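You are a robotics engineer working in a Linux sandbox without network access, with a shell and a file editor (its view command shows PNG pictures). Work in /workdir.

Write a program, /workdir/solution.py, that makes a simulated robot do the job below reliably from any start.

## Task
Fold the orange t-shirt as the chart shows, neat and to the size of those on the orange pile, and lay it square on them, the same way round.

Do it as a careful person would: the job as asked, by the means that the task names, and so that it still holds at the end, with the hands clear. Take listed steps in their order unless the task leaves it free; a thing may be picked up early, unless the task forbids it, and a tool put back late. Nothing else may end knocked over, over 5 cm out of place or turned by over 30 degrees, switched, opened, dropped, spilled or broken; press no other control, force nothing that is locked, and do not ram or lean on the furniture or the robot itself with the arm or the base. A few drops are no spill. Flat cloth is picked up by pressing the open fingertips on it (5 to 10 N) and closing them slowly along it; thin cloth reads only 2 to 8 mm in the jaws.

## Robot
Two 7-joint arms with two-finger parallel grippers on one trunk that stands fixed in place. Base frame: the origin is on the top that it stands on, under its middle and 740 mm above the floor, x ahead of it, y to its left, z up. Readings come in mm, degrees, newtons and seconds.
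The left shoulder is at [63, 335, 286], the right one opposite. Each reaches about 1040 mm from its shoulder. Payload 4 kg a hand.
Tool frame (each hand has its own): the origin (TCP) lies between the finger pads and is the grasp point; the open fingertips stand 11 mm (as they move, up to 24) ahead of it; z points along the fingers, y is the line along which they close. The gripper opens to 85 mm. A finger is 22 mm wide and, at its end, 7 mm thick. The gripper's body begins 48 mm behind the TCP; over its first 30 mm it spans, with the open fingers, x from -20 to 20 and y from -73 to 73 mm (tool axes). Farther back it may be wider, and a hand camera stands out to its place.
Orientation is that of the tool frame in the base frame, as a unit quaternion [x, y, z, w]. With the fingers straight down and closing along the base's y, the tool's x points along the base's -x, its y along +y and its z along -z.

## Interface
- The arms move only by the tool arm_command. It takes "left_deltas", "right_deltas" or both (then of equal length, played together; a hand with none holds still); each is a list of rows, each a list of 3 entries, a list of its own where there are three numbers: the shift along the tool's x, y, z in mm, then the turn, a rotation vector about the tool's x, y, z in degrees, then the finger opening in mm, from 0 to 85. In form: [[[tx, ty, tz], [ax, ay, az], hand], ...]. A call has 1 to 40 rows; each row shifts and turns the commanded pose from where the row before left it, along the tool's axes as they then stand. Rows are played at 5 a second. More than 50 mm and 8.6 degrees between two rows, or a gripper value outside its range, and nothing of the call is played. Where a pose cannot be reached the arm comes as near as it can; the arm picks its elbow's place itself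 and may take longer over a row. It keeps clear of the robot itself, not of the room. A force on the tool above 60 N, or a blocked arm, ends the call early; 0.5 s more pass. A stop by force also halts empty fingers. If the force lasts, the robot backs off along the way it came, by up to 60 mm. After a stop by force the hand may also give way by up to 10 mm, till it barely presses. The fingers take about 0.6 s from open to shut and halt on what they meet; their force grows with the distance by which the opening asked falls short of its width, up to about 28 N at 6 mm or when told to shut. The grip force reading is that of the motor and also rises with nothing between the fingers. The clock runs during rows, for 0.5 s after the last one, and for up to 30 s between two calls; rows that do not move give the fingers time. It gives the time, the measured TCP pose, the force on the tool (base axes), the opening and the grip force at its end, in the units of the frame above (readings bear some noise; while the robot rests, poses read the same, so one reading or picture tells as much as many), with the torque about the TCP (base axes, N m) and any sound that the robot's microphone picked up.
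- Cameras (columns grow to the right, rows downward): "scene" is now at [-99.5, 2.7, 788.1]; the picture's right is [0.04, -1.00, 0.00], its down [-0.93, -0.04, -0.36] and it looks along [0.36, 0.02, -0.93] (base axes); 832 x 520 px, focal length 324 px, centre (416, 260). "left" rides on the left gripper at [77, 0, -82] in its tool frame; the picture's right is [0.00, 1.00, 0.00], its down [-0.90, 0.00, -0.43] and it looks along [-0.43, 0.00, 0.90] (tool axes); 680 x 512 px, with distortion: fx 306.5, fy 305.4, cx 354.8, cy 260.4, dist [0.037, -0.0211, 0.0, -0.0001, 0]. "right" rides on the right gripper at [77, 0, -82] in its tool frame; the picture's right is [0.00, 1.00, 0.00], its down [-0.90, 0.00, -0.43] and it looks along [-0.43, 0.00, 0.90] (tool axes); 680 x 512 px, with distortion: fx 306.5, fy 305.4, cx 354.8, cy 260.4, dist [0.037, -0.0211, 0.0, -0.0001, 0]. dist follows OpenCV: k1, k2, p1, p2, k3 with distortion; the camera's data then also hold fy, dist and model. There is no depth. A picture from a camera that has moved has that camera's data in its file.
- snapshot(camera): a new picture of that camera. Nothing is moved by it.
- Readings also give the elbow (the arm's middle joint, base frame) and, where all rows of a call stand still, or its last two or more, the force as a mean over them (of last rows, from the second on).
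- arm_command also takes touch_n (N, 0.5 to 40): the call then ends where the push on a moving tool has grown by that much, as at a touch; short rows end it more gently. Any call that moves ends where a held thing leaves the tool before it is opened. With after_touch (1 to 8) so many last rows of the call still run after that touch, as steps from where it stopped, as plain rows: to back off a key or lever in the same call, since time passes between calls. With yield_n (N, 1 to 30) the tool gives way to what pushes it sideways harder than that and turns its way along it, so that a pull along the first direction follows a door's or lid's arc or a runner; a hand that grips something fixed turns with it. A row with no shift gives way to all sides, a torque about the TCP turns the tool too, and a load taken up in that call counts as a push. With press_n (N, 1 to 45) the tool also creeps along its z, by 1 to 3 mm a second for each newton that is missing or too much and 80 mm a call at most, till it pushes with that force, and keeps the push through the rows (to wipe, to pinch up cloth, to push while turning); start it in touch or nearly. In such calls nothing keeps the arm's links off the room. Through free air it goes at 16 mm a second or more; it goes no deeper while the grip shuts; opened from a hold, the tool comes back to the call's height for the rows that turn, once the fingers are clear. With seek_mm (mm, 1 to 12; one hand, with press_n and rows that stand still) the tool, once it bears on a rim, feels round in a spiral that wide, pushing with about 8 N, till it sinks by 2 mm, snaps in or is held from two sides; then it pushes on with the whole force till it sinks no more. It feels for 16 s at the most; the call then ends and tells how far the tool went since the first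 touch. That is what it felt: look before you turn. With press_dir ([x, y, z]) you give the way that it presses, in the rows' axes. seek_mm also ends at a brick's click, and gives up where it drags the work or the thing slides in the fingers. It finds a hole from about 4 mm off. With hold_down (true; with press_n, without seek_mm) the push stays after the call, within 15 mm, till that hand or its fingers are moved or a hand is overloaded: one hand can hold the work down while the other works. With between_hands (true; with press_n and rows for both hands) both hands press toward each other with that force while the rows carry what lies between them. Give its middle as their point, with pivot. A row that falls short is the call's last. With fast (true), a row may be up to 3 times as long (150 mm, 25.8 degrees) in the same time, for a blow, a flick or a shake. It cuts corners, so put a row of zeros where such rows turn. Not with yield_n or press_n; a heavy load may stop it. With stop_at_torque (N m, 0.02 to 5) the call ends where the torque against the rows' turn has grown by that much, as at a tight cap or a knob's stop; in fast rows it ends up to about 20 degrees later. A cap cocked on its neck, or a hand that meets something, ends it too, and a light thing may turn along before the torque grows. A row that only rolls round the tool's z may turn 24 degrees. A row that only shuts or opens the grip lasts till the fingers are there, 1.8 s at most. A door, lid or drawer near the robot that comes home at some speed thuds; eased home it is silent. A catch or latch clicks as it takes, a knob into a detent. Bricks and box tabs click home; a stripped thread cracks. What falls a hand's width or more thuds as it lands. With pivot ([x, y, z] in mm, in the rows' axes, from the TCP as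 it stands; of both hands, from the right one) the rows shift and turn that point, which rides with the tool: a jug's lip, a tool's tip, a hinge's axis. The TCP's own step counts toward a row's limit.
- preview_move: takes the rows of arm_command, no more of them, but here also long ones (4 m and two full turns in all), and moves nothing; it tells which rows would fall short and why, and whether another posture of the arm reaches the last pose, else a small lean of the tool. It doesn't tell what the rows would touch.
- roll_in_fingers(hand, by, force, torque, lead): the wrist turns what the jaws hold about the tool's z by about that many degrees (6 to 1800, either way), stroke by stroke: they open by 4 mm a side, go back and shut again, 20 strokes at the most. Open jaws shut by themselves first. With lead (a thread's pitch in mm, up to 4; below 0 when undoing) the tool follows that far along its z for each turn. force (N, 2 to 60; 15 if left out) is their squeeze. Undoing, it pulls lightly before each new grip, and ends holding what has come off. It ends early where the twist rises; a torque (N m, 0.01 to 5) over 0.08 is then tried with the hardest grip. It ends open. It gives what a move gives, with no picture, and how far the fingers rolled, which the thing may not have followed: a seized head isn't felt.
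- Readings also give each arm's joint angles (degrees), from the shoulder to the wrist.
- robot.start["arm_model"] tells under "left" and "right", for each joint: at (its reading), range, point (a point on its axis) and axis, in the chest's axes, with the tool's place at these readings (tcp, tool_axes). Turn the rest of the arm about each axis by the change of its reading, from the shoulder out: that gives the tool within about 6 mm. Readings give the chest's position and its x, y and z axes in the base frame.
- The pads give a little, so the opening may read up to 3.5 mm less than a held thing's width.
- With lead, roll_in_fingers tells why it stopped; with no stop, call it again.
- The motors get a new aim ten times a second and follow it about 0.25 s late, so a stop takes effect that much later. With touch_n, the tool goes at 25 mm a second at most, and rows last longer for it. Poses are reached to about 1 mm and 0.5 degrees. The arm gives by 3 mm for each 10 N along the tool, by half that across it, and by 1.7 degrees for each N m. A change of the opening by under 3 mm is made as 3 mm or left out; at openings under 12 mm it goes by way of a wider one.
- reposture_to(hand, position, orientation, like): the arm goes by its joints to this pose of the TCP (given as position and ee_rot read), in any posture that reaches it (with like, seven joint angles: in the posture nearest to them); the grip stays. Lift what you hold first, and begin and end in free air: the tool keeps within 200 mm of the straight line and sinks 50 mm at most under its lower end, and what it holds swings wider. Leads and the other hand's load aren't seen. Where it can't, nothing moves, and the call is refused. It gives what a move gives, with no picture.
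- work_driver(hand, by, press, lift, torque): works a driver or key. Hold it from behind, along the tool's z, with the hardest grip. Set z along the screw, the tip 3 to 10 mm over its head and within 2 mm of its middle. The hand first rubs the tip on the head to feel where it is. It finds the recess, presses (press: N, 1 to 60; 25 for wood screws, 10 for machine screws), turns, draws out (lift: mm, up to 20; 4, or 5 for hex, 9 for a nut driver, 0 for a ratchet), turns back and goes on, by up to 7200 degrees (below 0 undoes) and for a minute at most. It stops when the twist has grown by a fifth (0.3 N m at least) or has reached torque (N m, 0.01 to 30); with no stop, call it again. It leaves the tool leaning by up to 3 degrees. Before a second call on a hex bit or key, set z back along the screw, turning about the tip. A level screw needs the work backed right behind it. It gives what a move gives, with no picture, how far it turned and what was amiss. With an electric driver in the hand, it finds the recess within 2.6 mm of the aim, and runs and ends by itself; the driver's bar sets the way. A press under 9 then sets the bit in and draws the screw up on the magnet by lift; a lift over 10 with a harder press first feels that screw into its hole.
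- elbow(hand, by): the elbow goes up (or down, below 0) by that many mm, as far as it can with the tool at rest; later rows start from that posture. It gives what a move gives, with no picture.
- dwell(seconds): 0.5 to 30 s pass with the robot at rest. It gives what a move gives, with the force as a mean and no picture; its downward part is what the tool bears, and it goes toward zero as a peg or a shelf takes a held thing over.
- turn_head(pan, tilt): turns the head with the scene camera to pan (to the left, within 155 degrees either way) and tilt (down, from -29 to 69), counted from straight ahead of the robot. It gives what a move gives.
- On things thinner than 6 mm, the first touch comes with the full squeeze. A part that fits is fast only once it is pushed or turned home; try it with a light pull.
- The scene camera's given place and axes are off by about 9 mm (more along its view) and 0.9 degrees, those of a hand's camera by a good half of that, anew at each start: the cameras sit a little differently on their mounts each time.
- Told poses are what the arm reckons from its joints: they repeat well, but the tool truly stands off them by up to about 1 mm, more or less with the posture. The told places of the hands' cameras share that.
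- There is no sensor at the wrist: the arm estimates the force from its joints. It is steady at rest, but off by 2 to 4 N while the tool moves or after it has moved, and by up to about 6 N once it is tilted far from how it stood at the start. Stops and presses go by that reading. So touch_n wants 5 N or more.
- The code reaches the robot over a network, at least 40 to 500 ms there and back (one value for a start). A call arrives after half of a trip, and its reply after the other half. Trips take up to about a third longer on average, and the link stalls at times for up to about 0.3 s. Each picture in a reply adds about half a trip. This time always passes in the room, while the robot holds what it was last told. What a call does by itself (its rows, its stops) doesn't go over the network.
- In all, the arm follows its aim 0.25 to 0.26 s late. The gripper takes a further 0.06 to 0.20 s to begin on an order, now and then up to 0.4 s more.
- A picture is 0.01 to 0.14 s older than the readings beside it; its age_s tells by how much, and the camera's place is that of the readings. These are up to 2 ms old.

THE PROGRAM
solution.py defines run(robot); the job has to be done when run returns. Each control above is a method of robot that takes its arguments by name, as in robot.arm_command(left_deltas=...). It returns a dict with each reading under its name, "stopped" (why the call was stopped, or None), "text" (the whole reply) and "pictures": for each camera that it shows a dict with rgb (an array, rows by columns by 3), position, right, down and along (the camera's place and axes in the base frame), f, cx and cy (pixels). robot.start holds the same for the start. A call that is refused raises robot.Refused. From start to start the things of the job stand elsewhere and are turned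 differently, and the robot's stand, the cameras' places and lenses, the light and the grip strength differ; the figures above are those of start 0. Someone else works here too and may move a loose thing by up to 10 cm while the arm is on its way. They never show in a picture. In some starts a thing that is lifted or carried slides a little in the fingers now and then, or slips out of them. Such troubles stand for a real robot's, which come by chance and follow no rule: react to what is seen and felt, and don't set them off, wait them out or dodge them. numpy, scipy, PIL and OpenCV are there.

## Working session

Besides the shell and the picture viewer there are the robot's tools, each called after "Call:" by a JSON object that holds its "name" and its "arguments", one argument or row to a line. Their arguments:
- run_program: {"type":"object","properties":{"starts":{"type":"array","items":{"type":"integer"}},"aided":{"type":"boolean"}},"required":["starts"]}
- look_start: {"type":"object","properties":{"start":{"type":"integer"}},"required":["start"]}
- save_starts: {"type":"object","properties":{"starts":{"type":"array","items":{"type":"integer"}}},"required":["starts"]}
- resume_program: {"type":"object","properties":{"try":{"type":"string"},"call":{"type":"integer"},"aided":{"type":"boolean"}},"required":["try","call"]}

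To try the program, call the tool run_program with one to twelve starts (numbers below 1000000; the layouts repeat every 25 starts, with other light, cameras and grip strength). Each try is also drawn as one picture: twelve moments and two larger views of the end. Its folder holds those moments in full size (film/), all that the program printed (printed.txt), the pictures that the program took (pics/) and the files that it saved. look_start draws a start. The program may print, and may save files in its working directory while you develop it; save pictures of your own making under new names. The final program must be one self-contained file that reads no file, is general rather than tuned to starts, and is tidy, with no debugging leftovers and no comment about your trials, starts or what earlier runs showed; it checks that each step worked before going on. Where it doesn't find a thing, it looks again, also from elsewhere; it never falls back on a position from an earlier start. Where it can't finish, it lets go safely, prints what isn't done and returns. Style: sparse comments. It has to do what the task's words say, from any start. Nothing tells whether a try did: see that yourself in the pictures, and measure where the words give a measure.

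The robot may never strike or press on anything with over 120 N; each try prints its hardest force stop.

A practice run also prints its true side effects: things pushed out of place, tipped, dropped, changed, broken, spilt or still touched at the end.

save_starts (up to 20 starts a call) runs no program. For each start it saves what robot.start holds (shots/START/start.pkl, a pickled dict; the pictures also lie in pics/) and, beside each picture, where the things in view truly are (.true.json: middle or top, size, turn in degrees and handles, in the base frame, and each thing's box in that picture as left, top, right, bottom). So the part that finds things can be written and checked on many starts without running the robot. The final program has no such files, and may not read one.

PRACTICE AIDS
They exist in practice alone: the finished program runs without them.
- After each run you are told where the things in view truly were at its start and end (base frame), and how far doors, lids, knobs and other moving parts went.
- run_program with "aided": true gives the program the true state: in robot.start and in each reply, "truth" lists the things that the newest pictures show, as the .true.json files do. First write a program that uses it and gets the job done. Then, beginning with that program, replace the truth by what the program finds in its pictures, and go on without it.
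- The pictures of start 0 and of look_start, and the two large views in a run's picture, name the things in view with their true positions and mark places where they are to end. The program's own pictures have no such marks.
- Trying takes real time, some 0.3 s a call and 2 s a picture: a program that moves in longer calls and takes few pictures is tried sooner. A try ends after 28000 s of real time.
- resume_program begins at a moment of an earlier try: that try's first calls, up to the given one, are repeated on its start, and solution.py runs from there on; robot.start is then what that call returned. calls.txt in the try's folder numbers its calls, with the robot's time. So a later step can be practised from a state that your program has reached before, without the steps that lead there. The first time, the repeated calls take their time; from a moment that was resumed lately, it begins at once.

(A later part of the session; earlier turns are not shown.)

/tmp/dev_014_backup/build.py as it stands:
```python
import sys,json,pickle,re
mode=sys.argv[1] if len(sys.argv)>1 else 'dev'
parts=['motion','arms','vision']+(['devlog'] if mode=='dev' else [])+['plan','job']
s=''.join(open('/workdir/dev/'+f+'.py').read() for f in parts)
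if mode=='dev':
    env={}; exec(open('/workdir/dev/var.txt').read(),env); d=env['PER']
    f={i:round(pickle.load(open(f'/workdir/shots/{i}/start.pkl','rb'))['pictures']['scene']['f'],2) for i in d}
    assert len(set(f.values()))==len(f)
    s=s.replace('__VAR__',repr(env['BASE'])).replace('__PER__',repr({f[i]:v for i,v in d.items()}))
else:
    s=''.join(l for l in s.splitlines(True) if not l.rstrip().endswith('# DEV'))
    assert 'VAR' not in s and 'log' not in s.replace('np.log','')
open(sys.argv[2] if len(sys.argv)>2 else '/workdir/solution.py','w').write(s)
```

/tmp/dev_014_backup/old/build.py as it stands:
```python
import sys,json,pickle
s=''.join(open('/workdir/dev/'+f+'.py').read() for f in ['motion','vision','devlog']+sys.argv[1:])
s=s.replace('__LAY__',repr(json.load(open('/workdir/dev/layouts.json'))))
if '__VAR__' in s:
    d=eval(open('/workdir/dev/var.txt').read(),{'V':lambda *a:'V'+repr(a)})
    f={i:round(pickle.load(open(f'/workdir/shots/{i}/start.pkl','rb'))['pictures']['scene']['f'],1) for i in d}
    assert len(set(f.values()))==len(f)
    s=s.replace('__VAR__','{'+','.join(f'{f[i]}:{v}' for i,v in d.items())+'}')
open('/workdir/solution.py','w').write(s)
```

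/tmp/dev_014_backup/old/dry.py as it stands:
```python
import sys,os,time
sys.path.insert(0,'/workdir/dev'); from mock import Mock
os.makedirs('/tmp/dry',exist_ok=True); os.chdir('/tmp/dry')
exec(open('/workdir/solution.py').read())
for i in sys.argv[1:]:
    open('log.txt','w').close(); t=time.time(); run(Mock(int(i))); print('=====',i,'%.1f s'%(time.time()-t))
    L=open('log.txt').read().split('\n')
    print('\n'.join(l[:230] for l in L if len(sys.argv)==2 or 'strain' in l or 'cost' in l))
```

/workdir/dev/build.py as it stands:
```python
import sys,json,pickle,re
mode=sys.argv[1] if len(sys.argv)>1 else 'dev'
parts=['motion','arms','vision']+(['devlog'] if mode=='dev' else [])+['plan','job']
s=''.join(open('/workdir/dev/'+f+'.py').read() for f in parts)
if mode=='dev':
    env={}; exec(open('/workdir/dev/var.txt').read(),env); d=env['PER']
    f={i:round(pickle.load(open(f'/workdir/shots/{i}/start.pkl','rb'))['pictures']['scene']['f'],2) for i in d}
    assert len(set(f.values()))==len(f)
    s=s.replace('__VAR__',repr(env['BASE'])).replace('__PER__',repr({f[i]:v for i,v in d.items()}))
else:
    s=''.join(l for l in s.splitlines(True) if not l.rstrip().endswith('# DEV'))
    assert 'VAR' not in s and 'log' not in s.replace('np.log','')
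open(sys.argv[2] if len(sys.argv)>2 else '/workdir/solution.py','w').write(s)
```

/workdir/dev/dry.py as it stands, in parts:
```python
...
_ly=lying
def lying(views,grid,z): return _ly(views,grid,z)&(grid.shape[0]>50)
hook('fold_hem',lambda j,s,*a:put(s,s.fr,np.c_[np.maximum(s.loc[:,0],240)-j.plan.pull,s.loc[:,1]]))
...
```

```bash
cd /workdir && sed 's/&(grid.shape\[0\]>50)//' dev/dry.py > /tmp/dry3.py && OMP_NUM_THREADS=1 python3 /tmp/dry3.py 16 | awk '/^pack/{p=1} p' | grep -v '^##' | cut -c1-150 | head -24
cat > dev/var.txt <<'E'
BASE=dict(hem=-16,k=(38,66),gather=42,ts=14.,tv=84,hs=(8.,30),hin=20,lay=((218,190),(123,125),(38,60),(-4,22)))
PER={1:dict(hs=(0,25),hin=14),4:dict(ts=18.),7:dict(gather=36),9:dict(hs=(0,25),hin=14),13:dict(hem=-24),16:dict(gather=36),17:dict(ts=18.)}
E
python3 dev/build.py
```

```text
pack [242,-88] 136 [235,205] [105,105] [[62,-84],[62,84]] 51
t=141.6 r=8  | l [380,478,330,205,0,0] e0/0 F[0,0,0] w26.0 | r [328,-285,380,191,0,0] e0/0 F[0,0,0] w85.0
t=143.2 r=8  | l [380,478,330,205,0,0] e0/0 F[0,0,0] w26.0 | r [380,-478,330,155,0,0] e0/0 F[0,0,0] w85.0
take 135 {'right': '[234,31,11,216,5,-14]', 'left': '[129,-81,12,216,18,-4]'}
t=145.4 r=9  | l [240,167,255,214,12,-3] e0/0 F[0,0,0] w51.24759108937042 | r [299,-196,255,189,1,-7] e0/0 F[0,0,0] w51.24759108937042
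t=147.6 r=9  | l [129,-81,62,216,18,-4] e0/0 F[0,0,0] w51.24759108937042 | r [234,31,61,216,5,-14] e0/0 F[0,0,0] w51.24759108937042
t=148.6 r=9  | l [129,-81,13,216,18,-4] e0/0 F[0,0,0] w51.24759108937042 | r [234,31,12,216,5,-14] e0/0 F[0,0,0] w51.24759108937042
t=151.2 r=9  | r [252,13,8,216,5,-14] e0/0 F[0,0,0] w3 | l [148,-99,9,216,18,-4] e0/0 F[0,0,0] w3
t=152.6 r=9  | l [178,-128,100,216,18,-4] e0/0 F[0,0,0] w3 | r [283,-16,100,216,6,-10] e0/0 F[0,0,0] w3
left behind [0.77 0.87]
RETRY stack a layer of the shirt stayed on the table
t=154.0 r=9  | l [148,-99,23,216,18,-4] e0/0 F[0,0,0] w3 | r [252,13,22,216,5,-14] e0/0 F[0,0,0] w3
t=155.0 r=9  | r [245,20,22,216,5,-14] e0/0 F[0,0,0] w26.0 | l [141,-92,23,216,18,-4] e0/0 F[0,0,0] w26.0
t=156.2 r=9  | l [118,-73,23,216,13,6] e0/0 F[0,0,0] w26.0 | r [217,47,22,216,2,-13] e0/0 F[0,0,0] w26.0
   detour 4
t=158.6 r=11  | l [160,-169,108,169,24,-10] e0/0 F[0,0,0] w26.0 | r [306,-139,213,175,10,-4] e0/0 F[0,0,0] w26.0
t=160.8 r=11  | l [270,155,219,187,12,-5] e0/0 F[0,0,0] w26.0 | r [343,-309,271,165,5,-2] e0/0 F[0,0,0] w26.0
t=163.0 r=11  | l [380,479,330,205,0,0] e0/0 F[0,0,0] w26.0 | r [380,-479,330,155,0,0] e0/0 F[0,0,0] w26.0
t=165.4 r=11  | l [380,478,330,205,0,0] e0/0 F[0,0,0] w26.0 | r [496,-390,320,88,0,0] e0/0 F[0,0,0] w85.0
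t=170.8 r=11  | l [380,478,330,205,0,0] e0/0 F[0,0,0] w26.0 | r [499,-301,320,268,0,0] e0/0 F[0,0,0] w85.0
pile [498,-345] -133.0 [231,207]
t=173.0 r=11  | l [380,478,330,205,0,0] e0/0 F[0,0,0] w26.0 | r [269,-52,320,233,0,0] e0/0 F[0,0,0] w85.0
pack [242,-88] 136 [235,205] [105,105] [[62,-84],[62,84]] 51
t=174.6 r=11  | l [380,478,330,205,0,0] e0/0 F[0,0,0] w26.0 | r [325,-265,385,194,0,0] e0/0 F[0,0,0] w85.0
```

```bash
cd /workdir && ls && ls dev runs | head -80 && cat dev/var.txt && wc -l solution.py dev/*.py
```

```text
__pycache__
dev
pics
runs
shots
solution.py
start0
dev:
arms.py
build.py
crease.py
devlog.py
dry.py
dry2.sh
exp.py
fitcol.py
fk.py
foot.py
grid.py
job.py
layouts.json
loc.py
mkexp.sh
mock.py
mont.py
motion.py
old
orth.py
plan.py
probe.py
refus.py
tplan.py
util.py
var.txt
vision.py

runs:
002_start1
004_start1
005_start0
006_start2
006_start8
007_start2
008_start13
008_start2
008_start21
008_start27
009_start0
009_start10
009_start12
009_start13
009_start2
009_start4
009_start7
009_start9
010_start10
010_start12
010_start13
010_start15
010_start18
010_start2
010_start21
010_start22
010_start27
010_start29
010_start4
010_start7
011_start2
012_start0
012_start10
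012_start11
012_start12
012_start13
012_start14
012_start18
012_start2
012_start20
012_start4
012_start7
012_start9
013_start10
013_start12
013_start13
013_start2
013_start4
013_start7
014_start0
BASE=dict(hem=-16,k=(38,66),gather=42,ts=14.,tv=84,hs=(8.,30),hin=20,lay=((218,190),(123,125),(38,60),(-4,22)))
PER={1:dict(hs=(0,25),hin=14),4:dict(ts=18.),7:dict(gather=36),9:dict(hs=(0,25),hin=14),13:dict(hem=-24),16:dict(gather=36),17:dict(ts=18.)}
  1360 solution.py
   357 dev/arms.py
    13 dev/build.py
    18 dev/crease.py
    60 dev/devlog.py
    53 dev/dry.py
    53 dev/exp.py
    19 dev/fitcol.py
    23 dev/fk.py
    37 dev/foot.py
    18 dev/grid.py
   325 dev/job.py
    14 dev/loc.py
    33 dev/mock.py
    11 dev/mont.py
   167 dev/motion.py
    14 dev/orth.py
   193 dev/plan.py
    33 dev/probe.py
    13 dev/refus.py
    28 dev/tplan.py
    21 dev/util.py
   258 dev/vision.py
  3121 total
```

```bash
cd /workdir && cat dev/job.py
```

```text
# ---------------------------------------------------------------- the job

def placed(views, error, z):
    """Where the pixels that go with each view lie on the level z, given the camera's error."""
    return np.array([View(view.picture, error).ground(pixels, z) for view, pixels in views])


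class Job:
    def __init__(self, robot):
        self.robot, self.arms = robot, Arms(robot)
        self.errors = {camera: np.zeros(6) for camera in ("scene", *HANDS)}

    def look(self, camera):
        reply = self.robot.snapshot(camera=camera)
        self.last = reply  # DEV
        return View(reply["pictures"][camera], self.errors[camera])

    @staticmethod
    def parked():
        places = {h: vec(380, 1.45 * SHOULDER[h][1], 330) for h in HANDS}
        return {h: np.r_[p, heading(h, p) + 180, 0, 0] for h, p in places.items()}

    def park(self):
        if not self.arms.travel(self.parked(), hold=PARKED):
            raise Failed("the arms could not get out of the way")
        self.arms.unwind()

    def overhead(self, hand, point, turn):
        """A picture by that hand, turned that far from its easiest pose."""
        yaw = heading(hand, point) + 180 + turn
        self.arms.travel({**self.parked(), hand: np.r_[point - 45 * way(yaw), 320, yaw, 0, 0]}, {hand: 85.}, ROUGHLY)
        return self.look(hand)

    def find_shirt(self):
        for pan in (0, -35, 35):
            self.robot.turn_head(pan=pan, tilt=69)
            view = self.look("scene")
            hem = find_hem(view)
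            edge = hem and front_edge(view, np.r_[POSTS, hull(hem.outline)])
            if edge:
                return view, hem, edge
        raise Failed("the loose shirt's hem and the table's edge were not found")

    def view_pile(self, guess):
        """Two opposite views of the pile, each with the pixel of its print; None where there is no pile."""
        self.hand, views = min(HANDS, key=lambda h: norm(guess - SHOULDER[h][:2])), []
        for turn in (-90, 90, -60, 120):
            view = self.overhead(self.hand, guess, turn)
            pile = find_pile(view, 35., guess)
            if pile:
                views.append((view, view.pixels(raised(pile.mark, 35.))))
                guess = pile.frame.origin
            if len(views) == 2:
                return views
            if not views and turn > 0:
                return None

    def search_pile(self, scene, hem, edge):
        """Tries the other orange patches, of which the trunk may hide much."""
        patches = [p for p in scene.outlines(30., 1200.) if depth_in(hem.outline, p.mean(0)) < -20]
        patches.sort(key=lambda p: -area(p) / max(edge.local(p.mean(0))[0], 200))
        while patches:
            near = [norm(p.mean(0) - patches[0].mean(0)) < 230 for p in patches]
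            guess = cv2.minEnclosingCircle(np.vstack([p for p, k in zip(patches, near) if k]).astype(np.float32))[0]
            patches = [p for p, k in zip(patches, near) if not k]
            views = self.view_pile(vec(*guess))
            if views:
                return views
        raise Failed("the pile was not found")

    def measure_pile(self, views):
        error = self.errors[self.hand]
        mark = placed(views, error, self.top).mean(0)
        a, b = (find_pile(View(view.picture, error), self.top - 8, mark) for view, _ in views)
        frame = Frame((a.frame.origin + b.frame.origin) / 2, angle(a.frame.u + b.frame.u))
        self.pile = Folded(frame, (a.length + b.length) / 2, (a.width + b.width) / 2, mark)

    def view_hem(self, hand, hem):
        """Views by that hand from different sides, each with the pixels of the hem's corners."""
        middle, line = hem.corners.mean(0), hem.corners[1] - hem.corners[0]
        square, views = np.clip((angle(line) - 90 - heading(hand, middle)) % 180, 45, 135), []
        for turn, shift in ((square, 80), (square, -80), (square - 180, -80), (-100, 0), (100, 0)):
            view = self.overhead(hand, middle + shift * unit(line), turn)
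            seen = find_hem(view)
            if seen and norm(seen.corners - hem.corners).max() < 70:
                views.append((view, view.pixels(raised(seen.corners, 3.))))
            if len(views) == 3:
                break
        log('   hem views', hand, len(views))  # DEV
        if not views:
            raise Failed("the hem's corners were not seen from above")
        return views

    def survey(self):
        """Finds the things and corrects the cameras: all their views have to agree with each other."""
        self.park()
        scene, hem, edge = self.find_shirt()
        piles = self.search_pile(scene, hem, edge)
        hems = {h: self.view_hem(h, hem) for h in sorted(HANDS, key=lambda h: h != self.hand)}
        hems["scene"] = [(scene, scene.pixels(raised(hem.corners, 3.)))]
        doubt = np.r_[np.outer((.6, .6, 1), (7, 7, 12, .7, .7, .7)).ravel(), 20]

        def split(x):
            return dict(zip(hems, x[:18].reshape(3, 6))), 40 + x[18]

        def misfit(x):
            errors, top = split(x)
            groups = np.vstack([placed(hems[c], errors[c], 3.) for c in hems]), placed(piles, errors[self.hand], top)
            return np.concatenate([*((group - group.mean(0)).ravel() for group in groups), x / doubt])

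        fit = least_squares(misfit, np.zeros(19))
        self.errors, self.top = split(fit.x)
        log('   misfit', np.round(np.sqrt((fit.fun[:-19] ** 2).mean()), 2))  # DEV
        self.measure_pile(piles)
        scene = View(scene.picture, self.errors["scene"])
        self.hem = find_hem(scene)
        on_table = np.r_[POSTS, hull(self.hem.outline), self.pile_corners(0.)[:, :2]]
        self.edge = front_edge(scene, on_table) or edge
        clutter = self.clutter(scene)
        table = Table(self.edge, on_table, self.pile, clutter, scene.place)
        log_survey(self, scene, piles, hems, self.hem.corners, clutter)  # DEV
        self.plan = best_plan(table, self.arms, self.hem, self.pile, self.top)

    def pile_corners(self, z, margin=0.):
        half = vec(self.pile.length, self.pile.width) / 2 + margin
        return raised(self.pile.frame.world(half * vec((1, 1), (1, -1), (-1, -1), (-1, 1))), z)

    def clutter(self, scene):
        """Other coloured things, the chart's drawings among them, may stand anywhere along their rays."""
        points = []
        for patch in scene.outlines(150., 150., View.coloured):
            pixel = scene.pixels(raised(patch.mean(0), 150.))
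            foot, head = (raised(scene.ground(pixel, z), z) for z in (0., 280.))
            known = depth_in(self.hem.outline, foot[:2]) > -40 or norm(foot[:2] - self.pile.frame.origin) < 230
            if area(patch) < 8000 and not known and self.edge.local(foot)[0] > 0 and norm(patch.mean(0)) < 800:
                points.append(patch.mean(0))
                if capsule_gap(head[None], np.zeros(1), self.arms.obstacles + TRUNK).min() > 10:
                    self.arms.obstacles.append((foot, head, 60))
        return points

    def outline(self, tag=None):
        """The shirt's outline, bridged where the camera post hides it."""
        view = self.look("scene")
        tag and (log_truth(tag, self.last), log_view(tag, view))  # DEV
        view.blank(np.r_[self.pile_corners(0., 14.), self.pile_corners(self.top, 14.)])
        loops = view.outlines(4., 12000.)
        if not loops:
            raise Failed("the shirt is not to be seen")
        loop = min(loops, key=lambda o: norm(o.mean(0) - self.frame.at(240)))
        return along(loop[(abs(loop[:, 1]) > 42) | (loop[:, 0] > 112)], 2.)

    def play(self, move, step):
        self.arms.take(move)
        self.arms.carry(move, step)
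        self.arms.let_go(move.onward)
        self.park()

    def locate(self, expected, side):
        """Finds the spread shirt anew, by its open side; gives its outline in its own frame."""
        loop = self.outline()
        frame = find_spread(loop, expected, side)
        if frame is None:
            raise Failed("the shirt does not lie spread out")
        self.frame = frame
        return frame.local(loop)

    def spread(self):
        hem = find_hem(self.look("scene"))
        if hem is None:
            raise Failed("the hem's corners are not to be seen")
        self.frame = self.plan.first
        self.play(spreading(hem, self.frame), 36.)
        self.outline('flat')  # DEV
        points = self.locate(self.frame, self.plan.side)
        log('spread', I(np.ptp(points, axis=0)), I(area(points) / 1000), I(self.plan.first.local(self.frame.at(240))))  # DEV
        if np.ptp(points[:, 0]) < LENGTH - 45 or area(points) < .7 * area(OUTLINE):
            raise Failed("the shirt does not lie flat")

    def on_table(self, points, side):
        """Moves points in from that side of the shirt as far as they hang over the table's edge."""
        over = (14 - self.edge.local(self.frame.world(points))[:, 0]).clip(0)
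        return points - np.outer(over / max(abs(self.frame.v @ self.edge.u), .5), vec(0, side))

    def fold_side(self, side):
        points, crease = self.locate(self.frame, side), self.pile.width / 2
        sleeve = self.on_table(points[abs(points[:, 0] - SLEEVE[0]) < 22], side)
        points = self.on_table(vec((20, border(points, 1, side, 20, 120)(20)), sleeve[(side * sleeve[:, 1]).argmax()]), side)
        log('side', side, I(self.frame.origin), I(self.frame.degrees), I(points))  # DEV
        if (side * points[:, 1]).min() < crease:
            raise Failed("a side of the shirt is out of reach")
        self.play(side_fold(self.frame, points, side, crease), 25.)
        points = self.frame.local(self.outline('drag' if side == self.plan.side else 'strip'))
        flank = [side * border(points, 1, side, u - 30, u + 30)(u) for u in (40, 160, 280, 410)]
        log('crease', I(flank))  # DEV
        if max(flank) > crease + 35:
            raise Failed("a side of the shirt is not folded in")

    def drag(self, side):
        points, goal = self.frame.local(self.outline()), self.plan.second
        points = vec(*[(u, border(points, 1, side, u - 30, u + 30)(u)) for u in (50, 385)])
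        log('drag', I(points))  # DEV
        self.play(dragging(self.frame, points, side, goal), 22.)
        self.outline('half')  # DEV
        self.locate(goal, -side)
        log('dragged', I(goal.local(self.frame.at(vec(0, LENGTH)))))  # DEV
        if abs(goal.local(self.frame.at(vec(0, LENGTH)))[:, 1]).max() > 40:
            raise Failed("the shirt did not come along")

    def fold_hem(self):
        loop = self.outline()
        frame = centre_line(loop, self.frame, 20, 430)
        frame = Frame(frame.at(border(frame.local(loop), 0, -1, -70, 70)(0)), frame.degrees)
        points = frame.local(loop)
        log('strip', [I(border(points, 1, s, u - 30, u + 30)(u)) for s in (-1, 1) for u in (40, 160, 280, 410)])  # DEV
        if points[:, 0].max() < 330:
            raise Failed("the shirt does not lie at its full length")
        v = vec(*[border(points, 1, side, 10, 90)(20) - VAR['hin'] * side for side in (-1, 1)])
        points = np.c_[[border(points, 0, -1, at - 20, at + 20)(at) for at in v * 82 / abs(v)], v]
        expected = Frame(frame.at(SHOULDER_LINE - self.plan.pull), frame.degrees)
        move = hem_fold(frame, points, self.plan.pull, expected)
        self.arms.take(move)
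        self.arms.carry(move, 24., stop=-2)
        shoulders = find_shoulders([self.look(h) for h in HANDS], expected, vec(-82, 82))
        log_truth('lift', self.last)  # DEV
        log('shoulders', self.plan.pull, I(expected.local(shoulders.origin)), I(shoulders.degrees - frame.degrees))  # DEV
        self.arms.carry(hem_fold(frame, points, self.plan.pull, shoulders), 22., start=-2)
        self.arms.let_go(move.onward)
        self.frame = Frame(shoulders.at(-107), shoulders.degrees)
        self.park()

    def view_folded(self):
        """The folded shirt from above, and its outline in its own frame."""
        view = self.overhead(self.hand, self.frame.origin, 0.)
        self.seen = view  # DEV
        log_truth('pack', self.last)  # DEV
        view.blank(np.r_[self.pile_corners(0., 14.), self.pile_corners(self.top, 14.)])
        loops = view.outlines(12., 25000.)
        if not loops:
            raise Failed("the folded shirt is not to be seen")
        loop = min(loops, key=lambda o: norm(o.mean(0) - self.frame.origin))
        box = fit_box(loop, self.frame.degrees)
        if max(abs(box.length - self.pile.length - 15), abs(box.width - self.pile.width - 10)) > 50:
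            raise Failed("the shirt is not folded to the pile's size")
        self.frame = box.frame
        return box, box.frame.local(loop)

    def stack(self):
        views = self.view_pile(self.pile.frame.origin)
        if not views:
            raise Failed("the pile is gone")
        self.measure_pile(views)
        log('pile', I(self.pile.frame.origin), round(self.pile.frame.degrees, 1), I([self.pile.length, self.pile.width]))  # DEV
        box, points = self.view_folded()
        v = vec(-1, 1) * VAR['tv']
        ends = vec(*[border(points, 0, 1, at - 12, at + 12)(at) for at in v])
        # The hem may hide the shoulders, which slope away from the collar.
        pins = np.c_[np.minimum(ends, box.length / 2 - .45 * (abs(v) - 54)) - VAR['gather'], v]
        move = transfer(box.frame, pins, min((ends - pins[:, 0]).max() + 8, 70), self.pile.frame, self.top)
        log('pack', I(box.frame.origin), I(box.frame.degrees), I([box.length, box.width]), I(ends), I(pins), I(move.bite))  # DEV
        self.n = getattr(self, 'n', 0) + 1  # DEV
        log_view(f'pack{self.n}', self.seen, box.frame, 12., box.frame.world(np.r_[pins, np.c_[ends, v]]))  # DEV
        self.park()
        self.arms.take(move)
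        self.arms.carry(move, 26., stop=1)
        views, patch = [self.look(h) for h in HANDS], lattice(np.arange(-10, 32, 2), np.arange(-30, 31, 2))
        left = [lying(views, box.frame.world(pin + patch), 3.).mean() for pin in pins]
        log('left behind', np.round(left, 2)); log_truth('up', self.last)  # DEV
        [(log_view(f'up{self.n}{h[0]}', w, box.frame, 3., box.frame.world(pins)), cv2.imwrite(f'o_raw{self.n}{h[0]}.png', w.rgb[..., ::-1])) for h, w in zip(HANDS, views)]  # DEV
        if max(left) > .2:
            raise Failed("a layer of the shirt stayed on the table")
        self.arms.carry(move, 26., 1, -4)
        self.robot.dwell(seconds=1)
        peek(self, 'hang')  # DEV
        self.arms.carry(move, 22., -4)
        peek(self, 'laid')  # DEV
        self.arms.let_go(move.onward)
        self.park()

    def inspect(self):
        view = self.overhead(self.hand, self.pile.frame.origin, 0.)
        log_truth('end', self.last)  # DEV
        log_view('end', view, self.pile.frame, self.top + 18, self.pile_corners(0.))  # DEV
        top = find_pile(view, self.top + 18, self.pile.frame.origin)
        log('end', top and (I(self.pile.frame.local(top.frame.origin)), round(wrap(top.frame.degrees - self.pile.frame.degrees), 1), I([top.length, top.width]), I(self.pile.frame.local(top.mark) - self.pile.frame.local(self.pile.mark))))  # DEV
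        log_side(self)  # DEV
        self.park()

    def attempt(self, step, *args):
        """A step that fails is undone, as far as the hands still hold it, and begun again with a new look."""
        for last in (False, False, True):
            try:
                return step(*args)
            except Failed:
                log('RETRY', step.__name__, __import__('sys').exc_info()[1])  # DEV
                self.arms.put_back()
                if last:
                    raise
                self.park()

    def work(self):
        self.attempt(self.survey)
        side, first, second, _ = self.plan
        self.attempt(self.spread)
        self.attempt(self.fold_side, side)
        if norm(first.origin - second.origin) > 1:
            self.attempt(self.drag, side)
        self.attempt(self.fold_side, -side)
        self.attempt(self.fold_hem)
        self.attempt(self.stack)
        self.inspect()


def run(robot):
    VAR.update(PER.get(round(robot.start['pictures']['scene']['f'], 2), {})); log('VAR', VAR)  # DEV
    job = Job(robot)
    try:
        job.work()
    except (Failed, robot.Refused) as trouble:
        print("Not done:", trouble)
        log('FAILED', trouble)  # DEV
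        job.arms.let_go()
        with suppress(Failed, robot.Refused):
            job.park()
```

Call:
{"name": "run_program", "arguments": {
  "starts": [0,1,2,4,6,7,8,9,13,16,17,21],
  "aided": true
}}

```text
start 0: the program ran to its end; ended at 379 s after 169 calls; force stops 0; side effects: none; picture: runs/018_start0/film.png
truly, at the start (base frame, mm): orange t-shirt middle [66.0, -145.0, 23.0], its own corners (two of the hem, then the upper outer ends) [[191.0, 34.0, 2.0], [239.0, -290.0, 2.0], [-18.0, -210.0, 1.0], [-43.0, -130.0, 1.0]], the middle of its top edge [12.0, -184.0, 34.0], 38% lying open; folded orange t-shirt middle [114.0, -535.0, 31.0], turned 108.0 degrees; folded orange t-shirt middle [116.0, -544.0, 10.0], turned 105.0 degrees
truly, at the end (base frame, mm): orange t-shirt middle [117.0, -549.0, 52.0], its own corners (two of the hem, then the upper outer ends) [[8.0, -626.0, 56.0], [3.0, -513.0, 59.0], [64.0, -479.0, 51.0], [115.0, -573.0, 46.0]], the middle of its top edge [15.0, -584.0, 48.0], 30% lying open; folded orange t-shirt middle [114.0, -536.0, 31.0], turned 108.0 degrees; folded orange t-shirt middle [115.0, -544.0, 10.0], turned 105.0 degrees

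start 1: the program ran to its end; ended at 345 s after 135 calls; force stops 0; side effects: none; picture: runs/018_start1/film.png
truly, at the start (base frame, mm): orange t-shirt middle [284.0, -190.0, 23.0], its own corners (two of the hem, then the upper outer ends) [[253.0, 26.0, 2.0], [509.0, -178.0, 2.0], [267.0, -296.0, 1.0], [194.0, -254.0, 1.0]], the middle of its top edge [271.0, -256.0, 34.0], 38% lying open; folded orange t-shirt middle [573.0, -408.0, 31.0], turned 156.0 degrees; folded orange t-shirt middle [579.0, -411.0, 10.0], turned 153.0 degrees; folding chart middle [47.0, -558.0, 133.0], turned 138.0 degrees
truly, at the end (base frame, mm): orange t-shirt middle [586.0, -408.0, 53.0], its own corners (two of the hem, then the upper outer ends) [[571.0, -530.0, 57.0], [485.0, -483.0, 54.0], [540.0, -418.0, 47.0], [607.0, -385.0, 46.0]], the middle of its top edge [542.0, -511.0, 52.0], 30% lying open; folded orange t-shirt middle [574.0, -409.0, 31.0], turned 156.0 degrees; folded orange t-shirt middle [580.0, -411.0, 10.0], turned 153.0 degrees; folding chart middle [47.0, -558.0, 133.0], turned 138.0 degrees

start 2: the program ran to its end; ended at 472 s after 204 calls; force stops 0; side effects: none; picture: runs/018_start2/film.png
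truly, at the start (base frame, mm): orange t-shirt middle [177.0, -177.0, 23.0], its own corners (two of the hem, then the upper outer ends) [[353.0, -46.0, 2.0], [296.0, -369.0, 2.0], [77.0, -212.0, 1.0], [79.0, -128.0, 1.0]], the middle of its top edge [113.0, -197.0, 35.0], 37% lying open; folded orange t-shirt middle [225.0, -543.0, 31.0], turned 103.0 degrees; folded orange t-shirt middle [225.0, -553.0, 10.0], turned 100.0 degrees
truly, at the end (base frame, mm): orange t-shirt middle [186.0, -21.0, 11.0], its own corners (two of the hem, then the upper outer ends) [[235.0, 102.0, 5.0], [107.0, 82.0, 6.0], [86.0, -8.0, 10.0], [231.0, 13.0, 21.0]], the middle of its top edge [169.0, 95.0, 2.0], 31% lying open; folded orange t-shirt middle [225.0, -543.0, 31.0], turned 103.0 degrees; folded orange t-shirt middle [225.0, -553.0, 10.0], turned 100.0 degrees
Not done: the cloth slipped from the fingers

start 4: the program ran to its end; ended at 416 s after 187 calls; force stops 0; side effects: none; picture: runs/018_start4/film.png
truly, at the start (base frame, mm): orange t-shirt middle [153.0, -183.0, 23.0], its own corners (two of the hem, then the upper outer ends) [[317.0, -39.0, 2.0], [286.0, -365.0, 2.0], [55.0, -226.0, 1.0], [50.0, -142.0, 1.0]], the middle of its top edge [90.0, -208.0, 35.0], 38% lying open; folded orange t-shirt middle [148.0, -612.0, 31.0], turned 115.0 degrees; folded orange t-shirt middle [151.0, -615.0, 10.0], turned 112.0 degrees
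truly, at the end (base frame, mm): orange t-shirt middle [142.0, -616.0, 53.0], its own corners (two of the hem, then the upper outer ends) [[82.0, -697.0, 58.0], [12.0, -636.0, 49.0], [67.0, -580.0, 51.0], [171.0, -602.0, 47.0]], the middle of its top edge [58.0, -678.0, 50.0], 30% lying open; folded orange t-shirt middle [148.0, -612.0, 31.0], turned 115.0 degrees; folded orange t-shirt middle [151.0, -615.0, 10.0], turned 112.0 degrees

start 6: the program ran to its end; ended at 404 s after 153 calls; force stops 0; side effects: none; picture: runs/018_start6/film.png
truly, at the start (base frame, mm): orange t-shirt middle [180.0, -122.0, 23.0], its own corners (two of the hem, then the upper outer ends) [[208.0, 95.0, 2.0], [401.0, -171.0, 2.0], [135.0, -219.0, 1.0], [77.0, -159.0, 1.0]], the middle of its top edge [150.0, -182.0, 35.0], 38% lying open; folded orange t-shirt middle [439.0, -375.0, 31.0], turned 134.0 degrees; folded orange t-shirt middle [442.0, -374.0, 10.0], turned 131.0 degrees
truly, at the end (base frame, mm): orange t-shirt middle [439.0, -386.0, 53.0], its own corners (two of the hem, then the upper outer ends) [[370.0, -497.0, 55.0], [321.0, -410.0, 75.0], [365.0, -328.0, 56.0], [494.0, -447.0, 50.0]], the middle of its top edge [351.0, -430.0, 67.0], 30% lying open; folded orange t-shirt middle [439.0, -375.0, 31.0], turned 134.0 degrees; folded orange t-shirt middle [442.0, -374.0, 10.0], turned 131.0 degrees

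start 7: the program ran to its end; ended at 410 s after 162 calls; force stops 0; side effects: none; picture: runs/018_start7/film.png
truly, at the start (base frame, mm): orange t-shirt middle [116.0, -187.0, 23.0], its own corners (two of the hem, then the upper outer ends) [[260.0, -23.0, 2.0], [272.0, -350.0, 2.0], [25.0, -243.0, 1.0], [9.0, -161.0, 1.0]], the middle of its top edge [58.0, -221.0, 35.0], 38% lying open; folded orange t-shirt middle [210.0, -549.0, 31.0], turned 69.0 degrees; folded orange t-shirt middle [211.0, -555.0, 10.0], turned 67.0 degrees
truly, at the end (base frame, mm): orange t-shirt middle [226.0, -557.0, 53.0], its own corners (two of the hem, then the upper outer ends) [[83.0, -573.0, 67.0], [138.0, -459.0, 57.0], [256.0, -523.0, 47.0], [155.0, -636.0, 49.0]], the middle of its top edge [128.0, -496.0, 50.0], 31% lying open; folded orange t-shirt middle [210.0, -549.0, 31.0], turned 69.0 degrees; folded orange t-shirt middle [211.0, -555.0, 10.0], turned 67.0 degrees

start 8: the program ran to its end; ended at 315 s after 138 calls; force stops 0; side effects: none; picture: runs/018_start8/film.png
truly, at the start (base frame, mm): orange t-shirt middle [333.0, -274.0, 23.0], its own corners (two of the hem, then the upper outer ends) [[307.0, -57.0, 2.0], [559.0, -266.0, 2.0], [314.0, -379.0, 1.0], [242.0, -335.0, 1.0]], the middle of its top edge [319.0, -339.0, 35.0], 38% lying open; folded orange t-shirt middle [589.0, -475.0, 31.0], turned 134.0 degrees; folded orange t-shirt middle [592.0, -475.0, 10.0], turned 131.0 degrees; folding chart middle [161.0, -632.0, 133.0], turned 144.0 degrees
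truly, at the end (base frame, mm): orange t-shirt middle [598.0, -471.0, 53.0], its own corners (two of the hem, then the upper outer ends) [[560.0, -569.0, 54.0], [480.0, -509.0, 57.0], [539.0, -452.0, 49.0], [616.0, -522.0, 46.0]], the middle of its top edge [524.0, -547.0, 51.0], 29% lying open; folding chart middle [161.0, -632.0, 133.0], turned 144.0 degrees; folded orange t-shirt middle [589.0, -475.0, 31.0], turned 134.0 degrees; folded orange t-shirt middle [592.0, -475.0, 10.0], turned 131.0 degrees

start 9: the program ran to its end; ended at 505 s after 211 calls; force stops 0; side effects: none; picture: runs/018_start9/film.png
truly, at the start (base frame, mm): orange t-shirt middle [82.0, -166.0, 23.0], its own corners (two of the hem, then the upper outer ends) [[221.0, 3.0, 2.0], [243.0, -324.0, 2.0], [-7.0, -224.0, 1.0], [-25.0, -142.0, 1.0]], the middle of its top edge [25.0, -201.0, 35.0], 38% lying open; folded orange t-shirt middle [149.0, -533.0, 31.0], turned 78.0 degrees; folded orange t-shirt middle [151.0, -532.0, 10.0], turned 76.0 degrees
truly, at the end (base frame, mm): orange t-shirt middle [188.0, 2.0, 12.0], its own corners (two of the hem, then the upper outer ends) [[56.0, -87.0, 2.0], [235.0, -103.0, 13.0], [251.0, -48.0, 15.0], [125.0, -28.0, 12.0]], the middle of its top edge [191.0, -108.0, 2.0], 29% lying open; folded orange t-shirt middle [149.0, -533.0, 31.0], turned 78.0 degrees; folded orange t-shirt middle [151.0, -532.0, 10.0], turned 76.0 degrees
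Not done: the cloth slipped from the fingers

start 13: the program ran to its end; ended at 419 s after 155 calls; force stops 0; side effects: none; picture: runs/018_start13/film.png
truly, at the start (base frame, mm): orange t-shirt middle [163.0, -154.0, 23.0], its own corners (two of the hem, then the upper outer ends) [[293.0, 21.0, 2.0], [332.0, -305.0, 2.0], [77.0, -217.0, 1.0], [55.0, -136.0, 1.0]], the middle of its top edge [108.0, -192.0, 35.0], 38% lying open; folded orange t-shirt middle [215.0, -557.0, 31.0], turned 109.0 degrees; folded orange t-shirt middle [217.0, -565.0, 10.0], turned 106.0 degrees
truly, at the end (base frame, mm): orange t-shirt middle [226.0, -562.0, 52.0], its own corners (two of the hem, then the upper outer ends) [[151.0, -623.0, 51.0], [94.0, -537.0, 55.0], [169.0, -512.0, 56.0], [236.0, -562.0, 46.0]], the middle of its top edge [123.0, -597.0, 54.0], 30% lying open; folded orange t-shirt middle [215.0, -557.0, 31.0], turned 109.0 degrees; folded orange t-shirt middle [217.0, -565.0, 10.0], turned 106.0 degrees

start 16: the program ran to its end; ended at 294 s after 137 calls; force stops 0; side effects: none; picture: runs/018_start16/film.png
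truly, at the start (base frame, mm): orange t-shirt middle [154.0, -105.0, 23.0], its own corners (two of the hem, then the upper outer ends) [[233.0, 99.0, 2.0], [356.0, -205.0, 2.0], [87.0, -188.0, 1.0], [44.0, -116.0, 1.0]], the middle of its top edge [110.0, -156.0, 35.0], 38% lying open; folded orange t-shirt middle [498.0, -345.0, 31.0], turned 137.0 degrees; folded orange t-shirt middle [503.0, -346.0, 10.0], turned 135.0 degrees
truly, at the end (base frame, mm): orange t-shirt middle [522.0, -284.0, 49.0], its own corners (two of the hem, then the upper outer ends) [[480.0, -446.0, 66.0], [396.0, -367.0, 61.0], [442.0, -326.0, 57.0], [651.0, -155.0, -16.0]], the middle of its top edge [438.0, -285.0, 70.0], 34% lying open; folded orange t-shirt middle [498.0, -355.0, 31.0], turned 142.0 degrees; folded orange t-shirt middle [501.0, -352.0, 10.0], turned 136.0 degrees

start 17: the program ran to its end; ended at 372 s after 146 calls; force stops 0; side effects: none; picture: runs/018_start17/film.png
truly, at the start (base frame, mm): orange t-shirt middle [309.0, -244.0, 23.0], its own corners (two of the hem, then the upper outer ends) [[245.0, -35.0, 2.0], [530.0, -197.0, 2.0], [309.0, -351.0, 1.0], [230.0, -321.0, 1.0]], the middle of its top edge [307.0, -311.0, 35.0], 38% lying open; folding chart middle [197.0, -613.0, 133.0], turned 133.0 degrees; folded orange t-shirt middle [623.0, -531.0, 31.0], turned 141.0 degrees; folded orange t-shirt middle [628.0, -536.0, 10.0], turned 138.0 degrees
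truly, at the end (base frame, mm): orange t-shirt middle [627.0, -530.0, 53.0], its own corners (two of the hem, then the upper outer ends) [[611.0, -639.0, 50.0], [507.0, -585.0, 53.0], [588.0, -514.0, 51.0], [689.0, -569.0, 51.0]], the middle of its top edge [548.0, -617.0, 51.0], 31% lying open; folding chart middle [197.0, -613.0, 133.0], turned 133.0 degrees; folded orange t-shirt middle [623.0, -531.0, 31.0], turned 141.0 degrees; folded orange t-shirt middle [628.0, -536.0, 10.0], turned 138.0 degrees

start 21: the program ran to its end; ended at 354 s after 152 calls; force stops 0; side effects: none; picture: runs/018_start21/film.png
truly, at the start (base frame, mm): orange t-shirt middle [181.0, -169.0, 23.0], its own corners (two of the hem, then the upper outer ends) [[345.0, -24.0, 2.0], [314.0, -351.0, 2.0], [83.0, -212.0, 1.0], [78.0, -128.0, 1.0]], the middle of its top edge [118.0, -194.0, 35.0], 38% lying open; folded orange t-shirt middle [241.0, -556.0, 31.0], turned 100.0 degrees; folded orange t-shirt middle [241.0, -566.0, 10.0], turned 97.0 degrees
truly, at the end (base frame, mm): orange t-shirt middle [255.0, -558.0, 53.0], its own corners (two of the hem, then the upper outer ends) [[161.0, -608.0, 57.0], [137.0, -516.0, 58.0], [206.0, -505.0, 53.0], [273.0, -559.0, 46.0]], the middle of its top edge [146.0, -577.0, 56.0], 29% lying open; folded orange t-shirt middle [241.0, -556.0, 31.0], turned 100.0 degrees; folded orange t-shirt middle [241.0, -566.0, 10.0], turned 97.0 degrees
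```

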